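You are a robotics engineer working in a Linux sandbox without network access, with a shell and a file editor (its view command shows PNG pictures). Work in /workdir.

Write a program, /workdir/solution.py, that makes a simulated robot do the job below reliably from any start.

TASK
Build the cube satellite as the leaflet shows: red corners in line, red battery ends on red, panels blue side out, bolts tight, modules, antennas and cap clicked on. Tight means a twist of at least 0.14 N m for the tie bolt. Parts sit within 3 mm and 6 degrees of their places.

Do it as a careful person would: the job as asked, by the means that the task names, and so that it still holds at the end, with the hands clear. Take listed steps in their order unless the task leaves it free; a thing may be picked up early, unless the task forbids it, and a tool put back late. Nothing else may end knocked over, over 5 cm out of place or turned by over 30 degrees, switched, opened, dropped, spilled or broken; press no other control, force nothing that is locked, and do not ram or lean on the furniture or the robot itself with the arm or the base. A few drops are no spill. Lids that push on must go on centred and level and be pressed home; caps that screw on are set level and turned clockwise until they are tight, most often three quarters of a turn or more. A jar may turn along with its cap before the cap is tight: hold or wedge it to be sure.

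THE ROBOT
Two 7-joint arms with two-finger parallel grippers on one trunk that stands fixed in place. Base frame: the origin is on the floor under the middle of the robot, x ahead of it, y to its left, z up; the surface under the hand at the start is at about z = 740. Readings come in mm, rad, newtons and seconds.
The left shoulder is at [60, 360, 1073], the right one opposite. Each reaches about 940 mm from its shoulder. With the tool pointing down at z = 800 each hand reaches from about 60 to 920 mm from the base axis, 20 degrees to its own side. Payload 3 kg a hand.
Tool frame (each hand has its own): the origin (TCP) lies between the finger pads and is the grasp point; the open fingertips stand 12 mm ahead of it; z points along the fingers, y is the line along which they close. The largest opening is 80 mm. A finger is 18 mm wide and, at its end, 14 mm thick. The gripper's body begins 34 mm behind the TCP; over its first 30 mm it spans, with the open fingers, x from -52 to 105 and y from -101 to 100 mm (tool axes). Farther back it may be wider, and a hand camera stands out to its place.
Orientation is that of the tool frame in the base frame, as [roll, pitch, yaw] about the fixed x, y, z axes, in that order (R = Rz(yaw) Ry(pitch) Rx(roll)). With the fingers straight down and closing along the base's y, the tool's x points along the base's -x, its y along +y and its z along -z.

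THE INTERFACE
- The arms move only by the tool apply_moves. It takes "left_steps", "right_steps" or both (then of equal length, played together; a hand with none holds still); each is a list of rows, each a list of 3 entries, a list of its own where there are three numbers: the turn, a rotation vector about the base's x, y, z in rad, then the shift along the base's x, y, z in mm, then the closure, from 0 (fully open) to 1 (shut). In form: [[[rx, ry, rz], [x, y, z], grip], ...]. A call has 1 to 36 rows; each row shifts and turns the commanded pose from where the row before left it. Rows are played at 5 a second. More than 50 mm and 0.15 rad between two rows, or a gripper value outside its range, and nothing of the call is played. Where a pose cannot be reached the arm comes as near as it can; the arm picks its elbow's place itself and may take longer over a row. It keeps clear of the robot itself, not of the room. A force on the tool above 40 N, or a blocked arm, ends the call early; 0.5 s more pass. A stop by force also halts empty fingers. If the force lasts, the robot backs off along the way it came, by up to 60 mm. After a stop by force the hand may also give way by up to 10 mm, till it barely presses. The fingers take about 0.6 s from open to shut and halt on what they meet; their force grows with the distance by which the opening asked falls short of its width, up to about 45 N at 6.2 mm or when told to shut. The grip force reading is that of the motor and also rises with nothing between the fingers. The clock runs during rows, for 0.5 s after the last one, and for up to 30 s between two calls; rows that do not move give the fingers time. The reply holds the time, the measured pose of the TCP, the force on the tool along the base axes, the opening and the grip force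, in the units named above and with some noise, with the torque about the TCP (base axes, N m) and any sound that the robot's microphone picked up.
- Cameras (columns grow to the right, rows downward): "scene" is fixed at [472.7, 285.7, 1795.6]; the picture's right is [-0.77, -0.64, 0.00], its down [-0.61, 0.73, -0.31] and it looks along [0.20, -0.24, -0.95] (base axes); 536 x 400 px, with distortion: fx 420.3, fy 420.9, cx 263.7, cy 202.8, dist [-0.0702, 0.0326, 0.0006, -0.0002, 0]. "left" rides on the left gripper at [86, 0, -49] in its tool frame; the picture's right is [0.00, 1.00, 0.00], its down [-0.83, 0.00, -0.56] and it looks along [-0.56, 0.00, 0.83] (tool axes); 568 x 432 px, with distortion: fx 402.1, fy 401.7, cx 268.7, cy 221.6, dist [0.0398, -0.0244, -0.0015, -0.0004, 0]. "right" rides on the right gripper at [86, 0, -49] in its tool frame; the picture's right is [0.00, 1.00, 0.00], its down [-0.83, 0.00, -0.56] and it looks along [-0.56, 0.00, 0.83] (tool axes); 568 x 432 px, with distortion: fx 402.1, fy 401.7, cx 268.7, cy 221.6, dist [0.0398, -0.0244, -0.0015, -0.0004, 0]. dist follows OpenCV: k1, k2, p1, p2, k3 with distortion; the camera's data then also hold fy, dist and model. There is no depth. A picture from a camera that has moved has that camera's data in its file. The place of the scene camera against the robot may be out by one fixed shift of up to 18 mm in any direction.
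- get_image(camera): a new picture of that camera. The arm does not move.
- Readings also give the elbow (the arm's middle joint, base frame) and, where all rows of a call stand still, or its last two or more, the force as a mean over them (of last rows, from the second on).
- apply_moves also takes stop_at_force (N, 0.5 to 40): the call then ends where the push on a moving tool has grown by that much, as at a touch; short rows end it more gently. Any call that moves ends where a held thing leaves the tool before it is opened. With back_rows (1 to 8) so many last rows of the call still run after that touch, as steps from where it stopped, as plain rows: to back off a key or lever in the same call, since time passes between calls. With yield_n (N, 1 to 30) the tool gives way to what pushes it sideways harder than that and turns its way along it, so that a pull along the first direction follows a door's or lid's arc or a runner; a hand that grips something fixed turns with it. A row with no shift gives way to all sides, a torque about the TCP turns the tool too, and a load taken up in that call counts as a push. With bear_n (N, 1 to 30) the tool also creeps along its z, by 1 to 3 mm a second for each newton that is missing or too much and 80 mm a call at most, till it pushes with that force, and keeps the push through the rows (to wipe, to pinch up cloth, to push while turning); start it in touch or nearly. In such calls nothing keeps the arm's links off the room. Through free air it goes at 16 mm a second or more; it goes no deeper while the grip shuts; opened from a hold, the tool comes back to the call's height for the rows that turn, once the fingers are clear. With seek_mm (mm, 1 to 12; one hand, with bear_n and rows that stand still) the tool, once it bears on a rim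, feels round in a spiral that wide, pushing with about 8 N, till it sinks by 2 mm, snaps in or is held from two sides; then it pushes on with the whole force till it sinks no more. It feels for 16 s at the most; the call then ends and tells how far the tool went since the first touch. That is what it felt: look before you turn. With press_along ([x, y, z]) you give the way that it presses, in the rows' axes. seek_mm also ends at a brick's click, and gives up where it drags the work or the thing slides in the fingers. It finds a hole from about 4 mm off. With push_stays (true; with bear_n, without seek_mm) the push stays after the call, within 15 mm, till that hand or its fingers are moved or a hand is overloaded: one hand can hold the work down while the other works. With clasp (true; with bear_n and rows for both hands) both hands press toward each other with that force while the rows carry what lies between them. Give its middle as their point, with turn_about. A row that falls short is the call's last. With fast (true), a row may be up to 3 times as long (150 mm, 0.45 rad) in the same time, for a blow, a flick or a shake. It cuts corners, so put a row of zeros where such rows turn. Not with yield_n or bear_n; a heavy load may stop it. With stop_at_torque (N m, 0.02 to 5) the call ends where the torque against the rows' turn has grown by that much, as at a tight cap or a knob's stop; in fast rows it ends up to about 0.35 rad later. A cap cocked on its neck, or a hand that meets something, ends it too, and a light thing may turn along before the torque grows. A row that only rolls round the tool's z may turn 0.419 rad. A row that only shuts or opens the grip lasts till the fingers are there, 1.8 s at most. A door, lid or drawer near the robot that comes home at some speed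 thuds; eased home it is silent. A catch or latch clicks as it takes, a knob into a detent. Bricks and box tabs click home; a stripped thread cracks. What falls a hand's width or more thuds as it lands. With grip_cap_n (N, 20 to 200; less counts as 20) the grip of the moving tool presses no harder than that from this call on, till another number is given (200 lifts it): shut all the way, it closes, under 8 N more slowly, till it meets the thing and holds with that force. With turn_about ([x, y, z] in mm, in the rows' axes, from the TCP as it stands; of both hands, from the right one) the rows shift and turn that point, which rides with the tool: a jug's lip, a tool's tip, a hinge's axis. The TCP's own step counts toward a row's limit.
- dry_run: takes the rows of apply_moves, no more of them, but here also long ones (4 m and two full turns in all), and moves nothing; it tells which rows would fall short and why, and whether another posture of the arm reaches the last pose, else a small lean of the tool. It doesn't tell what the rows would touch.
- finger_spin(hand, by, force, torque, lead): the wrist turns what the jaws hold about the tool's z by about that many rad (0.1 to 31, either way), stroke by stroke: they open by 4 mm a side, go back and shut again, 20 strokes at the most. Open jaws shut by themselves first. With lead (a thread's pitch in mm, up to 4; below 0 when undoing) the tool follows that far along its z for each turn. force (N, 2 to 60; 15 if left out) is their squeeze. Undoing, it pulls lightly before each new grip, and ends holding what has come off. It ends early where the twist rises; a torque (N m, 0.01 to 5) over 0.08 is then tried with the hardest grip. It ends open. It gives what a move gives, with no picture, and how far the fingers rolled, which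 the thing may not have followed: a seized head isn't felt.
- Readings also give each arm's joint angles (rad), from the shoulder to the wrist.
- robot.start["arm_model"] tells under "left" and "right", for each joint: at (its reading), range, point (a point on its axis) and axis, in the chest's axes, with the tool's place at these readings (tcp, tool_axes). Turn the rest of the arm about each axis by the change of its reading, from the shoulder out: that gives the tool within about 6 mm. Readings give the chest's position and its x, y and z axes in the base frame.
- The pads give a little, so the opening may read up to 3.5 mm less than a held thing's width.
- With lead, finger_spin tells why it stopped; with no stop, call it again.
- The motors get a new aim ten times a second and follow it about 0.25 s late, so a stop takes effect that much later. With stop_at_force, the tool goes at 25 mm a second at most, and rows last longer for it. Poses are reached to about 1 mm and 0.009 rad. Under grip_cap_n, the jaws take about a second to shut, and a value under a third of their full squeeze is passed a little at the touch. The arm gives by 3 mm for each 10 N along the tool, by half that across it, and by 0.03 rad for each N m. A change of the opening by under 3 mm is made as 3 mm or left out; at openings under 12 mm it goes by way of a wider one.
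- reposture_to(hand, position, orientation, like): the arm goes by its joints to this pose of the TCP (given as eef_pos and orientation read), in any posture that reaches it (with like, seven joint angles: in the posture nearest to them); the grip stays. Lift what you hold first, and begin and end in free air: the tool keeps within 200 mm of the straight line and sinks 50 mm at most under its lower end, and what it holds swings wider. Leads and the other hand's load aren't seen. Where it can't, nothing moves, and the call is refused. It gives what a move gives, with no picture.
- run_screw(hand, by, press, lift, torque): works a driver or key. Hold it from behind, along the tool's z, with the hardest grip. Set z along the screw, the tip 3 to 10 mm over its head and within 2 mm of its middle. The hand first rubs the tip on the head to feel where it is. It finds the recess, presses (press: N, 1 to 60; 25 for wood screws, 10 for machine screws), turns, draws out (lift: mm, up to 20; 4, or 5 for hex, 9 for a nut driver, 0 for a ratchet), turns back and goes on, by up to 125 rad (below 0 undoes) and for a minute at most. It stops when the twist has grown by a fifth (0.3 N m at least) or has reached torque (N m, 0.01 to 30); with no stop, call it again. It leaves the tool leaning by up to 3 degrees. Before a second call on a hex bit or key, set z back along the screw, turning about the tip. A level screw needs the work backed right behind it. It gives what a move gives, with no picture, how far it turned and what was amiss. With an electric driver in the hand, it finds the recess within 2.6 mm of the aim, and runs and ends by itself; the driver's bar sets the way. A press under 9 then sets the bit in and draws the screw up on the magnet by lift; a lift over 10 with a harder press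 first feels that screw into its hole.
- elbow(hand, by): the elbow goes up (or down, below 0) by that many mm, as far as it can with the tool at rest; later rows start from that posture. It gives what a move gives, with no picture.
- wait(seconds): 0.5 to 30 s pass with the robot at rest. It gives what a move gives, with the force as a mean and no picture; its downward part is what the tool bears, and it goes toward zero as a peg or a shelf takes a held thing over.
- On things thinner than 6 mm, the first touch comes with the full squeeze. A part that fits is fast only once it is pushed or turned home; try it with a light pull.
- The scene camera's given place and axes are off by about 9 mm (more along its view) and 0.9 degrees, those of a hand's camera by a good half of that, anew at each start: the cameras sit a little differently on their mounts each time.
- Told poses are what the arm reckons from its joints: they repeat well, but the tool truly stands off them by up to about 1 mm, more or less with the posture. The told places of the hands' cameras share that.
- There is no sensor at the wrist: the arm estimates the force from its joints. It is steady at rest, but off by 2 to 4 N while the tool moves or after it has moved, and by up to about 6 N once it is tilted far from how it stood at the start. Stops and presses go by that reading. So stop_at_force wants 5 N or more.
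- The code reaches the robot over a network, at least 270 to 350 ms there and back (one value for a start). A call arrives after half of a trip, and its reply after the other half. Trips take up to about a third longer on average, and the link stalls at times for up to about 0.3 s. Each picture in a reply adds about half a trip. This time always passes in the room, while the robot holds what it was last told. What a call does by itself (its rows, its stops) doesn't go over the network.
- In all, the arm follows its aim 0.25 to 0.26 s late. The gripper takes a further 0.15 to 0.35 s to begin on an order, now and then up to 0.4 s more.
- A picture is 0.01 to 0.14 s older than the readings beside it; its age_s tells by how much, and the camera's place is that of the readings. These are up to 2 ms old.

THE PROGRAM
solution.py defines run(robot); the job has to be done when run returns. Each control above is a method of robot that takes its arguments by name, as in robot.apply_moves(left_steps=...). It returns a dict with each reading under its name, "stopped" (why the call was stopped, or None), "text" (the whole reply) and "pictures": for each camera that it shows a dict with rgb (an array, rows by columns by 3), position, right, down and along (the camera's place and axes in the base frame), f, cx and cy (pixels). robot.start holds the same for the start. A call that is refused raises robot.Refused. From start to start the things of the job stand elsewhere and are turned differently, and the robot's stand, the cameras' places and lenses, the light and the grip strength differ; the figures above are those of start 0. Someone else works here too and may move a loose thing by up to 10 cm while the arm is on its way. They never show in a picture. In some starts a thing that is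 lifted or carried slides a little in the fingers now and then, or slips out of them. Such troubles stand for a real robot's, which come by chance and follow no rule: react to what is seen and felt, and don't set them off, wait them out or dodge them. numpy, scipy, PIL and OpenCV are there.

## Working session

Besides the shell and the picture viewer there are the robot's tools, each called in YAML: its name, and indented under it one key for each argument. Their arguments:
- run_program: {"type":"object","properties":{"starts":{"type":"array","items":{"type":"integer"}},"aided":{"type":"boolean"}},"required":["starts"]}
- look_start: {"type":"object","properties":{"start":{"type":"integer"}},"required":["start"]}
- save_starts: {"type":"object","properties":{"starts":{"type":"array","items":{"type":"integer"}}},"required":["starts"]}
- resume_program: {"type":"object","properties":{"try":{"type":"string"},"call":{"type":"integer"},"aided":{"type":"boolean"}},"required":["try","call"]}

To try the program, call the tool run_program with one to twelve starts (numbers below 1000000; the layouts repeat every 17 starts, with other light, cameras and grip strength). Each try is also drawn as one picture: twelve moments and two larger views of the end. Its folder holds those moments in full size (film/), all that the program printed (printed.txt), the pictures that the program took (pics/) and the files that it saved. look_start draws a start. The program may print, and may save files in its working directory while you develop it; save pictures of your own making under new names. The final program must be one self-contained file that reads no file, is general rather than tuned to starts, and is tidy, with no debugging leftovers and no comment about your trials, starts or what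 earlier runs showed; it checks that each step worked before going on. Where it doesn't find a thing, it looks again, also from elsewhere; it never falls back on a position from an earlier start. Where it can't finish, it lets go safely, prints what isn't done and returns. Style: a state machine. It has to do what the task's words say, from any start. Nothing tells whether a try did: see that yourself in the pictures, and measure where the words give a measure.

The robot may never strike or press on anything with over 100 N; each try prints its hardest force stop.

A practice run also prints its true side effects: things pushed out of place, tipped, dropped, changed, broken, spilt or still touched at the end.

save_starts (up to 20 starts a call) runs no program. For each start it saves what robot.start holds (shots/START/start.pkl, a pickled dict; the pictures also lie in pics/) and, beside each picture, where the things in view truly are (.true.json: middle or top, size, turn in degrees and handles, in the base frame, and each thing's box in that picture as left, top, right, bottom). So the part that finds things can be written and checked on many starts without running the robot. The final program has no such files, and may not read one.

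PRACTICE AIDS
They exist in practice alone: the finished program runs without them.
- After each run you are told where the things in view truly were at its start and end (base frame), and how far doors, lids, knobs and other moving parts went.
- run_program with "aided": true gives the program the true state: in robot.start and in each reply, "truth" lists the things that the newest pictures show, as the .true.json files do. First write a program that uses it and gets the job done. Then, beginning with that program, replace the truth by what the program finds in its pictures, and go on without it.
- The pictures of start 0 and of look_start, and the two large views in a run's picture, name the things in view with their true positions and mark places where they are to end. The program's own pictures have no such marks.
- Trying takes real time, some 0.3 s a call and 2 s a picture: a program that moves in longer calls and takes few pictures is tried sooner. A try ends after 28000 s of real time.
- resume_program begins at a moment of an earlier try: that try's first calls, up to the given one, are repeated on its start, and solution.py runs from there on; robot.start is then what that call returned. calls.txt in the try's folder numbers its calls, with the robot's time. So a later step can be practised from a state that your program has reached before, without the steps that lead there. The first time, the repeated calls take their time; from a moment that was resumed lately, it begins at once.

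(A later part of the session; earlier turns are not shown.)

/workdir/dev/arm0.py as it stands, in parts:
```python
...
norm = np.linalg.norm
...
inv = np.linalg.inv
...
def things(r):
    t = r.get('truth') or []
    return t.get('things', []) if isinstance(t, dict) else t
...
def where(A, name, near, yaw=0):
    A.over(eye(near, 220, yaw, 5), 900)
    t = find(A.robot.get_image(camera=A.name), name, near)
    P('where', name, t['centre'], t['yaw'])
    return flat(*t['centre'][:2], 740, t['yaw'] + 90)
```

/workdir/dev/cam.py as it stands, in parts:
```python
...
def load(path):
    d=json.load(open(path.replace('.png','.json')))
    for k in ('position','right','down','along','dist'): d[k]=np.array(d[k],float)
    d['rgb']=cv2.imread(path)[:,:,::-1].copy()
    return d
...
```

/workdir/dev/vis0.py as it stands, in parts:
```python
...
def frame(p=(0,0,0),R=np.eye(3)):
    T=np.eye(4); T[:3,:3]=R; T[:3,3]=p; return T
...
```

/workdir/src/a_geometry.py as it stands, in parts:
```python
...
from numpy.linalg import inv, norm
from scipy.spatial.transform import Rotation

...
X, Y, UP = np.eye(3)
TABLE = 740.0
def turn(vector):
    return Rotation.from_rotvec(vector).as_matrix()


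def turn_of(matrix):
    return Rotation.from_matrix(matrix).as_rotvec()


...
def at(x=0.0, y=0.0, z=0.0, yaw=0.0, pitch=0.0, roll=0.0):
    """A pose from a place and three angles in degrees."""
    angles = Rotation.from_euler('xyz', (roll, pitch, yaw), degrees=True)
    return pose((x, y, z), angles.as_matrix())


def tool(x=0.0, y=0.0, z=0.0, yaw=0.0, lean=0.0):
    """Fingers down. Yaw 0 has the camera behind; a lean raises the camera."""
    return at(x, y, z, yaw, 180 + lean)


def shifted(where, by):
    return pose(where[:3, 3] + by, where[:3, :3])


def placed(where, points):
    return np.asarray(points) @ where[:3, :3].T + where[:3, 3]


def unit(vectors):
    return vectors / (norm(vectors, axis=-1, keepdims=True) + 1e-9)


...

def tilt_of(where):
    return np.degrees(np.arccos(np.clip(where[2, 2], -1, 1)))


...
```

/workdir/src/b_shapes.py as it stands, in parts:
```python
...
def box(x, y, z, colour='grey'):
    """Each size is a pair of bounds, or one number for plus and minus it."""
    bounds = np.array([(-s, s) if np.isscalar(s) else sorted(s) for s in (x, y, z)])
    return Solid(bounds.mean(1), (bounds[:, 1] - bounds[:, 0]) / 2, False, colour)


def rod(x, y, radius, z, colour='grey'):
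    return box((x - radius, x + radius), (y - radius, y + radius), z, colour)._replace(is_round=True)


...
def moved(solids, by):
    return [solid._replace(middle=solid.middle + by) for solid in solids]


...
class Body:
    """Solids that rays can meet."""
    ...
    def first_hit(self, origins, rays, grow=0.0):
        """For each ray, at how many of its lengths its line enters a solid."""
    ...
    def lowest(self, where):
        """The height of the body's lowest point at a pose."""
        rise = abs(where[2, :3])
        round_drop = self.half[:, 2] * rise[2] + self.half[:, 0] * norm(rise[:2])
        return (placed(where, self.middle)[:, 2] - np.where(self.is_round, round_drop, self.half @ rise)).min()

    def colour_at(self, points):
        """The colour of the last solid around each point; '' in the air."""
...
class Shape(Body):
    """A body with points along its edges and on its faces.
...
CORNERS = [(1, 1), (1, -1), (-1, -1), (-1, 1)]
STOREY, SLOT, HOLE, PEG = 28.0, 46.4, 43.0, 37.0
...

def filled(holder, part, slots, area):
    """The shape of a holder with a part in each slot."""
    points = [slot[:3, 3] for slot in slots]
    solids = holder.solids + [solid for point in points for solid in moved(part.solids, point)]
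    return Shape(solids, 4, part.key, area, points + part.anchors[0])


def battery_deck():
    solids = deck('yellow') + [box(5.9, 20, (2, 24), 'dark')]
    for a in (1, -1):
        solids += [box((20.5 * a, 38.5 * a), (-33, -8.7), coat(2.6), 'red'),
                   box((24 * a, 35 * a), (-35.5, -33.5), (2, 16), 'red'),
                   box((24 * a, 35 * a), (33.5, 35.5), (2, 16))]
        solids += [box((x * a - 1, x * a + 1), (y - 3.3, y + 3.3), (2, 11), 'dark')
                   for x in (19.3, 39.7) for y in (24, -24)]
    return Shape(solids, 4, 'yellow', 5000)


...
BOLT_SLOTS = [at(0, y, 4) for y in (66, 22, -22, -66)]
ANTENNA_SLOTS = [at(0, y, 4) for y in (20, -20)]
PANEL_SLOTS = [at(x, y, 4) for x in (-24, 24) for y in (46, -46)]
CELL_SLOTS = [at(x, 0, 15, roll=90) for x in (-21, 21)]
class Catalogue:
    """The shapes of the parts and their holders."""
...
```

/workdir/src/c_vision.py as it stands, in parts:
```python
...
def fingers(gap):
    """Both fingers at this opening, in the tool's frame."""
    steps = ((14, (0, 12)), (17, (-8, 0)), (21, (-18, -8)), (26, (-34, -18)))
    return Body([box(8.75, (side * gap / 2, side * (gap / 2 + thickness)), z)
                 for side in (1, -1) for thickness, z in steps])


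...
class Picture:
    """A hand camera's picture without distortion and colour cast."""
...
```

View /workdir/tmp/m.png

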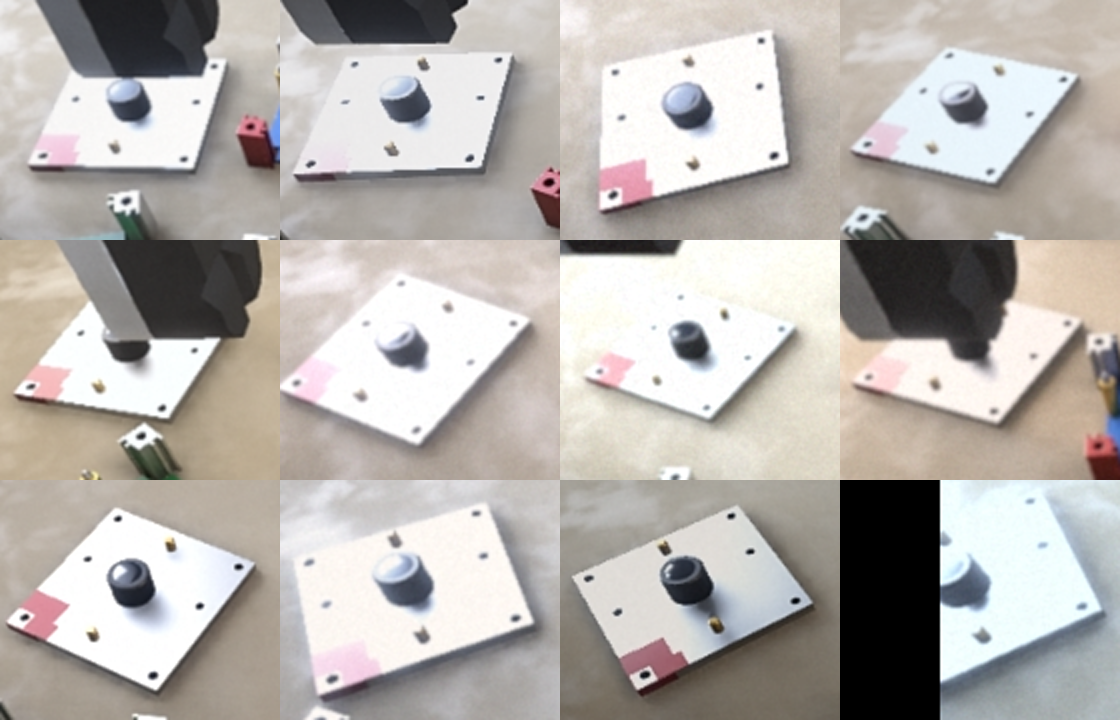

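```bash
cd /workdir; python3 - <<'E'
s=open('src/b_shapes.py').read()
a=s.index('def filled('); b=s.index('def battery_deck(')
s=s[:a]+'''def filled(holder, part, slots, area):
    """The shape of a holder with a part in each slot, in the parts' axes."""
    axes = slots[0][:3, :3]
    points = [slot[:3, 3] @ axes for slot in slots]
    solids = [solid._replace(middle=solid.middle @ axes, half=abs(solid.half @ axes)) for solid in holder.solids]
    solids += [solid for point in points for solid in moved(part.solids, point)]
    return Shape(solids, 4, part.key, area, points + part.anchors[0])


'''+s[b:]
open('src/b_shapes.py','w').write(s)
s=open('src/a_geometry.py').read()
s=s.replace('''def shifted(where, by):
    return pose(where[:3, 3] + by, where[:3, :3])
''','''def shifted(where, by):
    result = np.array(where)
    result[..., :3, 3] += by
    return result
''')
s=s.replace('''def tilt_of(where):
    return np.degrees(np.arccos(np.clip(where[2, 2], -1, 1)))''','''def tilt_of(where):
    return np.degrees(np.arccos(np.clip(where[..., 2, 2], -1, 1)))''')
s=s.replace("from scipy.spatial.transform","from scipy.ndimage import maximum_filter1d\nfrom scipy.spatial.transform")
open('src/a_geometry.py','w').write(s)
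E
cat > src/d_arm.py <<'E'
# -------------------------------------------------------------------- arms

OPEN = 80.0
PALM = Body([box(21, 101, (-110, -34)), box((-52, 0), 17, (-82, -45)), box((0, 112), 18, (-85, -42)),
             rod(0, 0, 46, (-207, -110)), rod(0, 0, 65, (-280, -150))])
TABLE_COLOUR = np.array([1, 0.97, 0.91])


class Mishap(Exception):
    """A step did not go as planned."""


def camera_of(raw):
    return pose(raw['position'], np.transpose([raw['right'], raw['down'], raw['along']]))


class Arm:
    """One arm with its fingers and its camera."""

    def __init__(self, robot, side):
        self.robot, self.side = robot, side
        self.sign = 1 if side == 'left' else -1
        self.shoulder = np.add(robot.start['chest position'], robot.start['arm_model'][side]['point'][0])
        self.home = tool(*(self.shoulder + (340, 160 * self.sign, -70)))
        self.read(robot.start)
        self.aim, self.opening, self.parked = self.pose, OPEN, False
        raw = robot.start['pictures'][side]
        self.mount = MOUNT
        self.offset = self.pose[:3, 3] - (camera_of(raw) @ inv(MOUNT))[:3, 3]
        gain = TABLE_COLOUR / np.median(raw['rgb'].reshape(-1, 3), axis=0).clip(1)
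        self.gain = gain / gain.mean()

    def read(self, reply):
        axes = Rotation.from_euler('xyz', reply[f'{self.side}_orientation']).as_matrix()
        self.pose = pose(reply[f'{self.side}_eef_pos'], axes)
        self.gap = reply[f'{self.side}_finger_gap']
        self.stopped, self.text = reply['stopped'], reply['text']

    def call(self, control, **arguments):
        try:
            self.read(getattr(self.robot, control)(**arguments))
        except self.robot.Refused as refusal:
            raise Mishap(f'{control} was refused: {refusal}') from refusal

    def heard(self, sound):
        return any('heard' in line and sound in line for line in self.text.splitlines())

    def look(self):
        raw = self.robot.get_image(camera=self.side)['pictures'][self.side]
        return Picture(raw, shifted(camera_of(raw) @ inv(MOUNT), self.offset), self.mount, self.gain, self.gap)

    def slack(self, hands):
        """How many mm of reach are left at these poses of the hand."""
        along = hands[..., :3, 2]
        wrist = hands[..., :3, 3] - 207 * along - self.shoulder
        axial = (wrist * along).sum(-1)
        return 719 - np.hypot(axial, norm(wrist - axial[..., None] * along, axis=-1) - 88)

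    def roll(self, hands):
        """The hand's yaw as the wrist can take it, and how far that is from the middle of its range."""
        wrist = hands[..., :3, 3] - 207 * hands[..., :3, 2] - self.shoulder
        middle = np.degrees(np.arctan2(wrist[..., 1], wrist[..., 0])) - 45 * self.sign
        yaw = np.degrees(np.arctan2(-hands[..., 1, 0] - hands[..., 0, 1], hands[..., 1, 1] - hands[..., 0, 0]))
        roll = (yaw - middle + 180) % 360 - 180
        return middle + roll, roll

    def strain(self, hands, rise=0.0):
        """How awkward these poses are, also when raised; endless where they are out of reach."""
        slack = np.minimum(self.slack(hands), self.slack(shifted(hands, UP * rise)))
        yaw, roll = self.roll(hands)
        lean = 180 - tilt_of(hands)
        strain = ((lean / 30) ** 2 + np.maximum(20 - slack, 0) / 10 + np.maximum(abs(roll) - 135, 0) / 25
                  + 0.15 * (1 - np.cos(np.radians(yaw))))
        return np.where((slack > 5) & (abs(roll) < 163) & (lean < 55), strain, np.inf)

    def between(self, a, b, step, angle=0.14):
        """Evenly spaced poses after a and up to b."""
        ends = []
        for hand in (a, b):
            yaw = self.roll(hand)[0]
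            lean = turn_of(hand[:3, :3] @ tool(yaw=yaw)[:3, :3].T)
            ends.append(np.r_[hand[:3, 3], lean, yaw])
        change = ends[1] - ends[0]
        turns = norm(change[3:6]) + abs(np.radians(change[6]))
        count = int(np.ceil(max(norm(change[:3]) / step, turns / angle, 1)))
        return [pose(mix[:3], turn(mix[3:6]) @ tool(yaw=mix[6])[:3, :3])
                for mix in np.linspace(*ends, count + 1)[1:]]

    def rows(self, way, step, angle=0.14):
        poses = [self.aim]
        for goal in way:
            poses += self.between(poses[-1], goal, step, angle)
        return [[turn_of(b[:3, :3] @ a[:3, :3].T).tolist(), (b[:3, 3] - a[:3, 3]).tolist(), 1 - self.opening / OPEN]
                for a, b in zip(poses, poses[1:])]

    def reaches(self, *way):
        rows = self.rows(way, 250, 0.7)
        try:
            return 'fall short' not in self.robot.dry_run(**{f'{self.side}_steps': rows})['text']
        except self.robot.Refused:
            return True

    def move(self, *way, step=40, force=None):
        """Goes through the poses. With a force it may end at a touch, and tells whether it did."""
        rows = self.rows(way + way[-1:], step)
        options = {'stop_at_force': force} if force else {}
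        for first in range(0, len(rows), 36):
            self.call('apply_moves', **{f'{self.side}_steps': rows[first:first + 36]}, **options)
            if self.stopped:
                self.aim = self.pose
                if force and 'force' in self.stopped:
                    return True
                raise Mishap(self.stopped)
        miss, angle = apart(way[-1], self.pose)
        self.aim = self.pose if miss > 2.5 else self.between(way[-1], self.pose, miss / 2 + 1e-6, np.inf)[0]
        if miss > 6 or angle > 4:
            raise Mishap('the hand did not arrive')
        return False

    def rise(self, by, step=25):
        self.move(shifted(self.aim, UP * by), step=step)

    def settle(self, goal, point):
        """Goes to a pose with hops until a point that rides with the hand is just where it should be."""
        self.move(goal, step=8)
        for _ in range(3):
            miss = placed(self.pose, point) - placed(goal, point)
            if norm(miss[:2]) < 0.3:
                break
            self.aim = shifted(goal, miss)
            self.move(shifted(goal, 4 * UP), goal)

    def jaws(self, opening):
        self.opening = opening
        self.call('apply_moves', **{f'{self.side}_steps': [[[0, 0, 0], [0, 0, 0], 1 - opening / OPEN]] * 3})

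    def spin(self, by, torque):
        """Turns a bolt clockwise with the fingers, and tells whether it came tight."""
        self.call('finger_spin', hand=self.side, by=by, force=15, torque=torque, lead=1.0)
        self.aim, self.opening = self.pose, min(self.gap, OPEN)
        return 'rose to the torque' in self.text


E
cat > src/e_parts.py <<'E'
# ------------------------------------------------------------------- parts

# hand is the tool's pose in the part's frame.
Grip = namedtuple('Grip', 'hand width opening cost')
HALF_TURN = (0, 180)
ANY_TURN = range(0, 360, 15)


def grips(frame, leans, width, opening, cost=0.0, back=None):
    """Grips that close along the frame's y and lean about it, the camera on either side.

    The fingertips end level with the frame or, given back, the pads are that far behind its origin.
    A raised camera is preferred: it sees best where a part stands over its place.
    """
    result = []
    for yaw, lean in itertools.product(HALF_TURN, leans):
        hand, angle = tool(yaw=yaw, lean=lean), np.radians(lean)
        hand = hand @ at(z=-3.5 - (back or 0))
        if back is None:
            hand = shifted(hand, UP * (8.5 * np.cos(angle) + 8.75 * abs(np.sin(angle))))
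        result.append(Grip(frame @ hand, width, opening, cost + 0.4 * (lean < 0)))
    return result


def pushes(height):
    """The shut fingers with their lowest edge on top of a part."""
    return [Grip(at(z=height) @ tool(yaw=yaw, lean=lean) @ at(8.75 * np.sign(lean), 0, -12), 0, 0, 0.0)
            for yaw in range(0, 360, 30) for lean in (0, -8, 8, -14, 14, -20, 20)]


class Kind:
    """A kind of part: how it is gripped, which turns leave it the same and how it can lie on the table.

    ways_up are pairs of pitch and roll, the usual one first.
    """

    def __init__(self, name, shape, all_grips, turns=(0,), ways_up=((0, 0),), clicks=False):
        self.name, self.shape, self.grips, self.clicks = name, shape, all_grips, clicks
        self.spins = np.array([at(yaw=yaw) for yaw in turns])
        self.is_round = len(turns) > 2
        self.rests = [self.lying(at(pitch=pitch, roll=roll)) for pitch, roll in ways_up]

    def lying(self, where, level=0.0):
        return shifted(where, UP * (level - self.shape.lowest(where)))

    def levelled(self, where):
        """The same pose; a round part on its side is rolled until its x is level."""
        if not self.is_round or abs(where[2, 2]) > 0.7:
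            return where
        x = unit(np.cross(UP, where[:3, 2]))
        return pose(where[:3, 3], np.transpose([x, np.cross(where[:3, 2], x), where[:3, 2]]))

    def apart(self, a, b):
        """The shift of the middle from pose b to a and the angle between them, but for the part's symmetry."""
        shift = placed(a, self.shape.centre) - placed(b, self.shape.centre)
        if self.is_round:
            return shift, tilt_of(inv(a) @ b)
        return shift, min(apart(a, b @ spin)[1] for spin in self.spins)


def kinds(shapes):
    slight, any_way = (0, -10, 10, -20, 20), range(-180, 180, 10)
    steep = (0, -6, 6, -12, 12, -18, 18, -24, 24, -30, 30, -36, 36, -42, 42)
    sink = grips(at(12, 0, 9.5, 90), slight, 20, 32) + grips(at(13, 0, 10.5), steep, 36, 42, 0.3)
    block = grips(at(z=10), any_way, 30, 44, back=6) + grips(at(z=10, yaw=90), any_way, 16, 30, 1.5, back=6.5)
    lying = at(roll=-90) @ at(z=-7.5)
    sides = ((0, 0), (90, 0), (0, 90), (0, 180))
    return {kind.name: kind for kind in (
        Kind('yellow deck', shapes.yellow, grips(at(0, 0, 6.5, 90), slight + (-30, 30), 11.8, 28)),
        Kind('green deck', shapes.green, sink),
        Kind('blue deck', shapes.blue, sink),
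        Kind('top plate', shapes.top, [grip for yaw in range(0, 180, 15)
                                       for grip in grips(at(0, 0, 7.2, yaw), steep, 23.6, 40)]),
        Kind('orange module', shapes.orange, block, HALF_TURN, sides, clicks=True),
        Kind('purple module', shapes.purple, block, HALF_TURN, sides, clicks=True),
        Kind('cell', shapes.cell, grips(lying @ at(yaw=90), slight, 18, 30) + grips(lying, slight, 64, OPEN, 0.5),
             ANY_TURN, ((0, 90),)),
        Kind('panel', shapes.panel, grips(at(z=58), steep, 70.4, OPEN) + grips(at(0, 0, 60, 90), steep, 2, 14, 0.5)),
        Kind('bolt', shapes.bolt, grips(at(z=98.5), steep[:9], 19.4, 30)
             + grips(at(z=105.5), (-40, 40), 19.4, 34, 2, back=6), ANY_TURN, ((0, 0), (0, 86))),
        Kind('cap', shapes.cap, grips(at(z=8), any_way, 29, 44, back=5.5), ANY_TURN,
             ((0, 0), (0, 180), (0, 90)), clicks=True),
        Kind('antenna', shapes.antenna, grips(at(z=37), steep[:11], 4, 22)
             + grips(at(z=11), (-44, 44), 13.4, 28, 2, back=8), ANY_TURN, ((0, 0), (0, 90)), clicks=True))}


class Thing:
    """A part, a holder or the jig. Its pose is None while it is held or not found."""

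    def __init__(self, name, shape, kind=None):
        self.name, self.shape, self.kind = name, shape, kind
        self.pose, self.last_seen, self.place, self.fast = None, None, None, False


class Place:
    """Where a part can go: seat is its pose in the host's frame, or in the base frame.

    The part begins to enter at mouth and is let go at release, both heights above the seat.
    """

    def __init__(self, kind, host, seat, mouth, release=0.0, aside=0.0):
        self.kind, self.host, self.seat = kind, host, seat
        self.mouth, self.release, self.aside = mouth, release, aside

    @property
    def pose(self):
        return self.host.pose @ self.seat if self.host else self.seat

    def above(self, height):
        """The part's pose on its way in."""
        return shifted(self.pose, UP * height + self.aside * self.pose[:3, 0])


class Holder(Thing):
    """A fixture that holds the parts of one kind at the start."""

    def __init__(self, name, shape, kind, slots, mouth, release, area):
        super().__init__(name, shape)
        self.holds, self.full = kind, filled(shape, kind.shape, slots, area)
        self.rest = pose(axes=slots[0][:3, :3])
        self.slots = [[Place(kind, self, pose(slot[:3, 3]) @ at(yaw=yaw) @ self.rest, mouth, release)
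                       for yaw in HALF_TURN] for slot in slots]


def leaflet(jig, parts):
    """The places of the parts, in the order of the leaflet."""
    yellow, green, blue, top, orange, purple, cell, panel, bolt, cap, antenna = (parts[name] for name in (
        'yellow deck', 'green deck', 'blue deck', 'top plate', 'orange module', 'purple module',
        'cell', 'panel', 'bolt', 'cap', 'antenna'))
    storey, socket = at(z=STOREY), at(-26, 0, 3.5)
    return [
        Place(yellow.kind, jig, at(), 5),
        *(Place(cell.kind, yellow, at(29.5 * side, 0, 12, roll=90), 14, 9.5, 1.5 * side) for side in (1, -1)),
        Place(green.kind, yellow, storey, 4.5),
        Place(orange.kind, green, socket, 5.5, 2),
        Place(blue.kind, green, storey, 4.5),
        Place(purple.kind, blue, socket, 5.5, 2),
        *(Place(panel.kind, blue, at(yaw=yaw) @ at(-SLOT, 0, -2 * STOREY), 3 * STOREY, 36)
          for yaw in (180, -90, 90, 0)),
        Place(top.kind, blue, storey, 4.5),
        *(Place(bolt.kind, top, at(HOLE * a, HOLE * b, -89), 95, 20) for a, b in CORNERS),
        Place(cap.kind, top, at(z=8), 13.5),
        *(Place(antenna.kind, top, at(x, 0, 6), 8) for x in (PEG, -PEG))]


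E
cat > src/f_world.py <<'E'
# ------------------------------------------------------- world and planning

HOVER = 45.0
# hand is the tool's pose at the pick, spin the part's turn at its place.
Move = namedtuple('Move', 'cost arm grip hand spin place')
NO_MOVE = Move(np.inf, None, None, None, None, None)


class Ground:
    """The highest points of the things, for keeping the hand above them."""

    def __init__(self, scene, floor=TABLE):
        points = np.vstack([np.zeros((0, 3))] + [placed(where, shape.skin) for shape, where in scene])
        points = points[np.argsort(-points[:, 2])]
        self.points = points[np.unique(np.round(points[:, :2]) @ (1, 1e4), return_index=True)[1]]
        self.floor = floor

    def lift(self, body, where, margin):
        """How far a body has to rise to be above everything."""
        bottom, middle = body.lowest(where) - margin, placed(where, body.centre)
        near = self.points[self.points[:, 2] > bottom]
        near = near[norm(near[:, :2] - middle[:2], axis=1) < body.radius + 2 * margin]
        hits = body.first_hit(placed(inv(where), near), where[2, :3], margin)
        return max(self.floor - bottom, -hits.min(initial=np.inf))

    def hand_lift(self, hand, opening, finger_margin, palm_margin):
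        return max(self.lift(fingers(round(opening, 1)), hand, finger_margin), self.lift(PALM, hand, palm_margin))

    def crowding(self, hand, opening):
        """The cost of coming down to a pose of the hand; endless where it would touch."""
        if self.hand_lift(hand, opening, 0.2, 3) > 0:
            return np.inf
        return 1.0 * (self.lift(PALM, hand, 12) > 0) + 0.5 * (self.lift(fingers(round(opening + 6, 1)), hand, 0.2) > 0)

    def route(self, arm, goal, load):
        """Poses that lead to a goal just high enough; load is a shape with its pose in the hand, or None."""
        way = [arm.aim] + arm.between(arm.aim, goal, 30)
        heights = np.array([hand[2, 3] for hand in way])
        lifts = [max(self.hand_lift(hand, arm.opening, 12, 15),
                     self.lift(load[0], hand @ load[1], 12) if load else -np.inf) for hand in way]
        clear = np.maximum(heights, maximum_filter1d(heights + lifts, 3))
        clear = np.minimum(np.maximum.accumulate(clear), np.maximum.accumulate(clear[::-1])[::-1])
        way = [shifted(hand, UP * lift) for hand, lift in zip(way, clear - heights)]
        return way + [way[-1], goal] if clear[-1] > heights[-1] + 1 else way


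class World:
    """All things and what is known of their poses."""

    def __init__(self):
        shapes = Catalogue()
        kind = kinds(shapes)
        self.jig = Thing('jig', shapes.jig)
        self.holders = [
            Holder('cradle', shapes.cradle, kind['cell'], CELL_SLOTS, 5, 0, 950),
            Holder('bolt block', shapes.bolt_block, kind['bolt'], BOLT_SLOTS, 40, 10, 400),
            Holder('antenna stand', shapes.antenna_stand, kind['antenna'], ANTENNA_SLOTS, 9, 0, 250),
            Holder('panel rack', shapes.panel_rack, kind['panel'], PANEL_SLOTS, 12, 0, 4000)]
        counts = {holder.holds.name: len(holder.slots) for holder in self.holders}
        self.parts = [Thing(name, kind[name].shape, kind[name]) for name in kind for _ in range(counts.get(name, 1))]
        self.things = [self.jig] + self.holders + self.parts
        self.places = leaflet(self.jig, {part.name: part for part in self.parts})
        self.surveyed = False

    def scene(self, *without):
        return [(thing.shape, thing.pose) for thing in self.things if thing.pose is not None and thing not in without]

    def ground(self, *without):
        """Until all things are found, the hand stays above the tallest there could be."""
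        return Ground(self.scene(*without), TABLE if self.surveyed else TABLE + 125)

    def is_vacant(self, shape, where, *without):
        """Whether a shape at this pose would be clear of the insides of the known things."""
        points = placed(where, 0.9 * shape.skin[::5] + 0.1 * shape.centre)
        for other, other_where in self.scene(*without):
            local = placed(inv(other_where), points)
            if norm(local.mean(0) - other.centre) < other.radius + shape.radius:
                twin = other is shape and norm(local.mean(0) - shape.skin.mean(0)) < 12
                if twin or (other.colour_at(local) != '').mean() > 0.2:
                    return False
        return True

    def free_spots(self):
        """Two spots on the table amid the known things, as far from them as can be."""
        known = np.float32([where[:2, 3] for _, where in self.scene()]
                           + [thing.last_seen[:2] for thing in self.parts if thing.last_seen is not None])
        hull, points = cv2.convexHull(known), self.ground().points[::4, :2]
        grid = itertools.product(*(np.arange(low, high, 20) for low, high in zip(known.min(0), known.max(0))))
        grid = np.array([spot for spot in grid if cv2.pointPolygonTest(hull, tuple(map(float, spot)), False) > 0])
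        room = np.array([norm(points - spot, axis=1).min() for spot in grid])
        score = np.minimum(room, 80) - 0.15 * norm(grid - self.jig.pose[:2, 3], axis=1) - 0.1 * grid[:, 0]
        first = grid[score.argmax()]
        return [first, grid[np.where(norm(grid - first, axis=1) > 120, score, -np.inf).argmax()]]


class Planner:
    """Chooses arm and grip for a part, and a stop on the way where no grip serves for both ends."""

    def __init__(self, world, arms, part):
        self.world, self.arms, self.part, self.kind = world, arms, part, part.kind
        self.ground = world.ground(part)
        self.all_hands = self.kind.spins @ np.array([grip.hand for grip in self.kind.grips])[:, None]
        self.crowdings = {}
        self.barred = set()

    def cheapest(self, hands, strains, opening):
        """The least cost among some poses of the hand, and the index of that pose."""
        best = np.inf, None
        for index in np.argsort(strains):
            if strains[index] >= best[0]:
                break
            key = hands[index].tobytes(), opening
            if key not in self.crowdings:
                self.crowdings[key] = self.ground.crowding(hands[index], opening)
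            if strains[index] + self.crowdings[key] < best[0]:
                best = strains[index] + self.crowdings[key], index
        return best

    def direct(self, start, place):
        """The best move from a pose of the part to a place."""
        picks, puts = start @ self.all_hands, place.above(place.release) @ self.all_hands
        options = []
        for arm in self.arms:
            here, there = arm.strain(picks, HOVER), arm.strain(puts, place.mouth - place.release + 15)
            for k, grip in enumerate(self.kind.grips):
                extra = grip.cost + 0.3 * arm.parked + 3 * ((arm.side, grip.hand.tobytes()) in self.barred)
                options.append((extra + here[k].min() + there[k].min(), extra, arm, k, here[k], there[k]))
        best = NO_MOVE
        for least, extra, arm, k, here, there in sorted(options, key=lambda option: option[0]):
            if least >= best.cost:
                break
            grip = self.kind.grips[k]
            pick_cost, i = self.cheapest(picks[k], here, grip.opening)
            put_cost, j = self.cheapest(puts[k], there + pick_cost, grip.width + 1.5)
            if extra + put_cost < best.cost:
                spin = self.kind.spins[j] @ inv(self.kind.spins[i])
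                best = Move(extra + put_cost, arm, grip, picks[k, i], spin, place)
        return best

    def holder_stops(self):
        others = [part.pose[:3, 3] for part in self.world.parts if part is not self.part and part.pose is not None]
        return [place for holder in self.world.holders if holder.holds is self.kind
                for slot in holder.slots for place in slot
                if all(norm(place.pose[:3, 3] - other) > 12 for other in others)]

    def table_stops(self, rest, tips=(0,)):
        """Places on the table in a way of lying. A part set down tipped falls flat by itself."""
        tipped = [at(pitch=tip) for tip in tips] + [at(roll=tip) for tip in tips if tip]
        return [Place(self.kind, None, self.kind.lying(at(*spot, 0, yaw) @ tip @ rest, TABLE), 0)
                for spot in self.world.free_spots() for yaw in range(0, 360, 45) for tip in tipped]

    def by_way_of(self, start, stops, place):
        best = NO_MOVE
        for stop in stops:
            first = self.direct(start, stop)
            if first.cost + 2 < best.cost:
                total = first.cost + 2 + self.direct(stop.pose, place).cost
                best = min(best, first._replace(cost=total), key=lambda move: move.cost)
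        return best

    def righting(self, start):
        """A move that lays a fallen part down nearer to its usual way up."""
        def askew(where):
            return np.degrees(np.arccos(np.clip(where[2, :3] @ self.kind.rests[0][2, :3], -1, 1)))

        rests = [rest for rest in self.kind.rests if askew(rest) < askew(start) - 30]
        stops = self.holder_stops() or [
            stop for rest in rests for stop in self.table_stops(rest, (0, -12, 12, -24, 24))]
        moves = [self.direct(start, stop) for stop in stops if askew(start) > 20]
        return min(moves, key=lambda move: move.cost + (askew(move.place.pose) / 20 if move.place else 0),
                   default=NO_MOVE)

    def plan(self, place, barred):
        start, self.barred = self.kind.levelled(self.part.pose), barred
        move = self.direct(start, place)
        if move is NO_MOVE:
            move = self.by_way_of(start, self.holder_stops() or self.table_stops(self.kind.rests[0]), place)
        return self.righting(start) if move.arm is None else move

    def with_part_held(self, arm, held, width, places):
        """The best place and turn for a part as it sits in the fingers."""
        best = NO_MOVE
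        for place in places:
            hands = place.above(place.release) @ self.kind.spins @ inv(held)
            cost, k = self.cheapest(hands, arm.strain(hands, place.mouth - place.release + 15), width + 1.5)
            if cost < best.cost:
                best = NO_MOVE._replace(cost=cost, spin=self.kind.spins[k], place=place)
        return best

    def working_pose(self, hands, opening):
        """The arm and the pose among these that suit best for working on the part."""
        options = [(*self.cheapest(hands, arm.strain(hands, 25) + 0.7 * arm.parked, opening), arm)
                   for arm in self.arms]
        cost, index, arm = min(options, key=lambda option: option[0])
        if index is None:
            raise Mishap(f'no hand gets at the {self.part.name}')
        return arm, hands[index]


E
```

```text
(no output)
```

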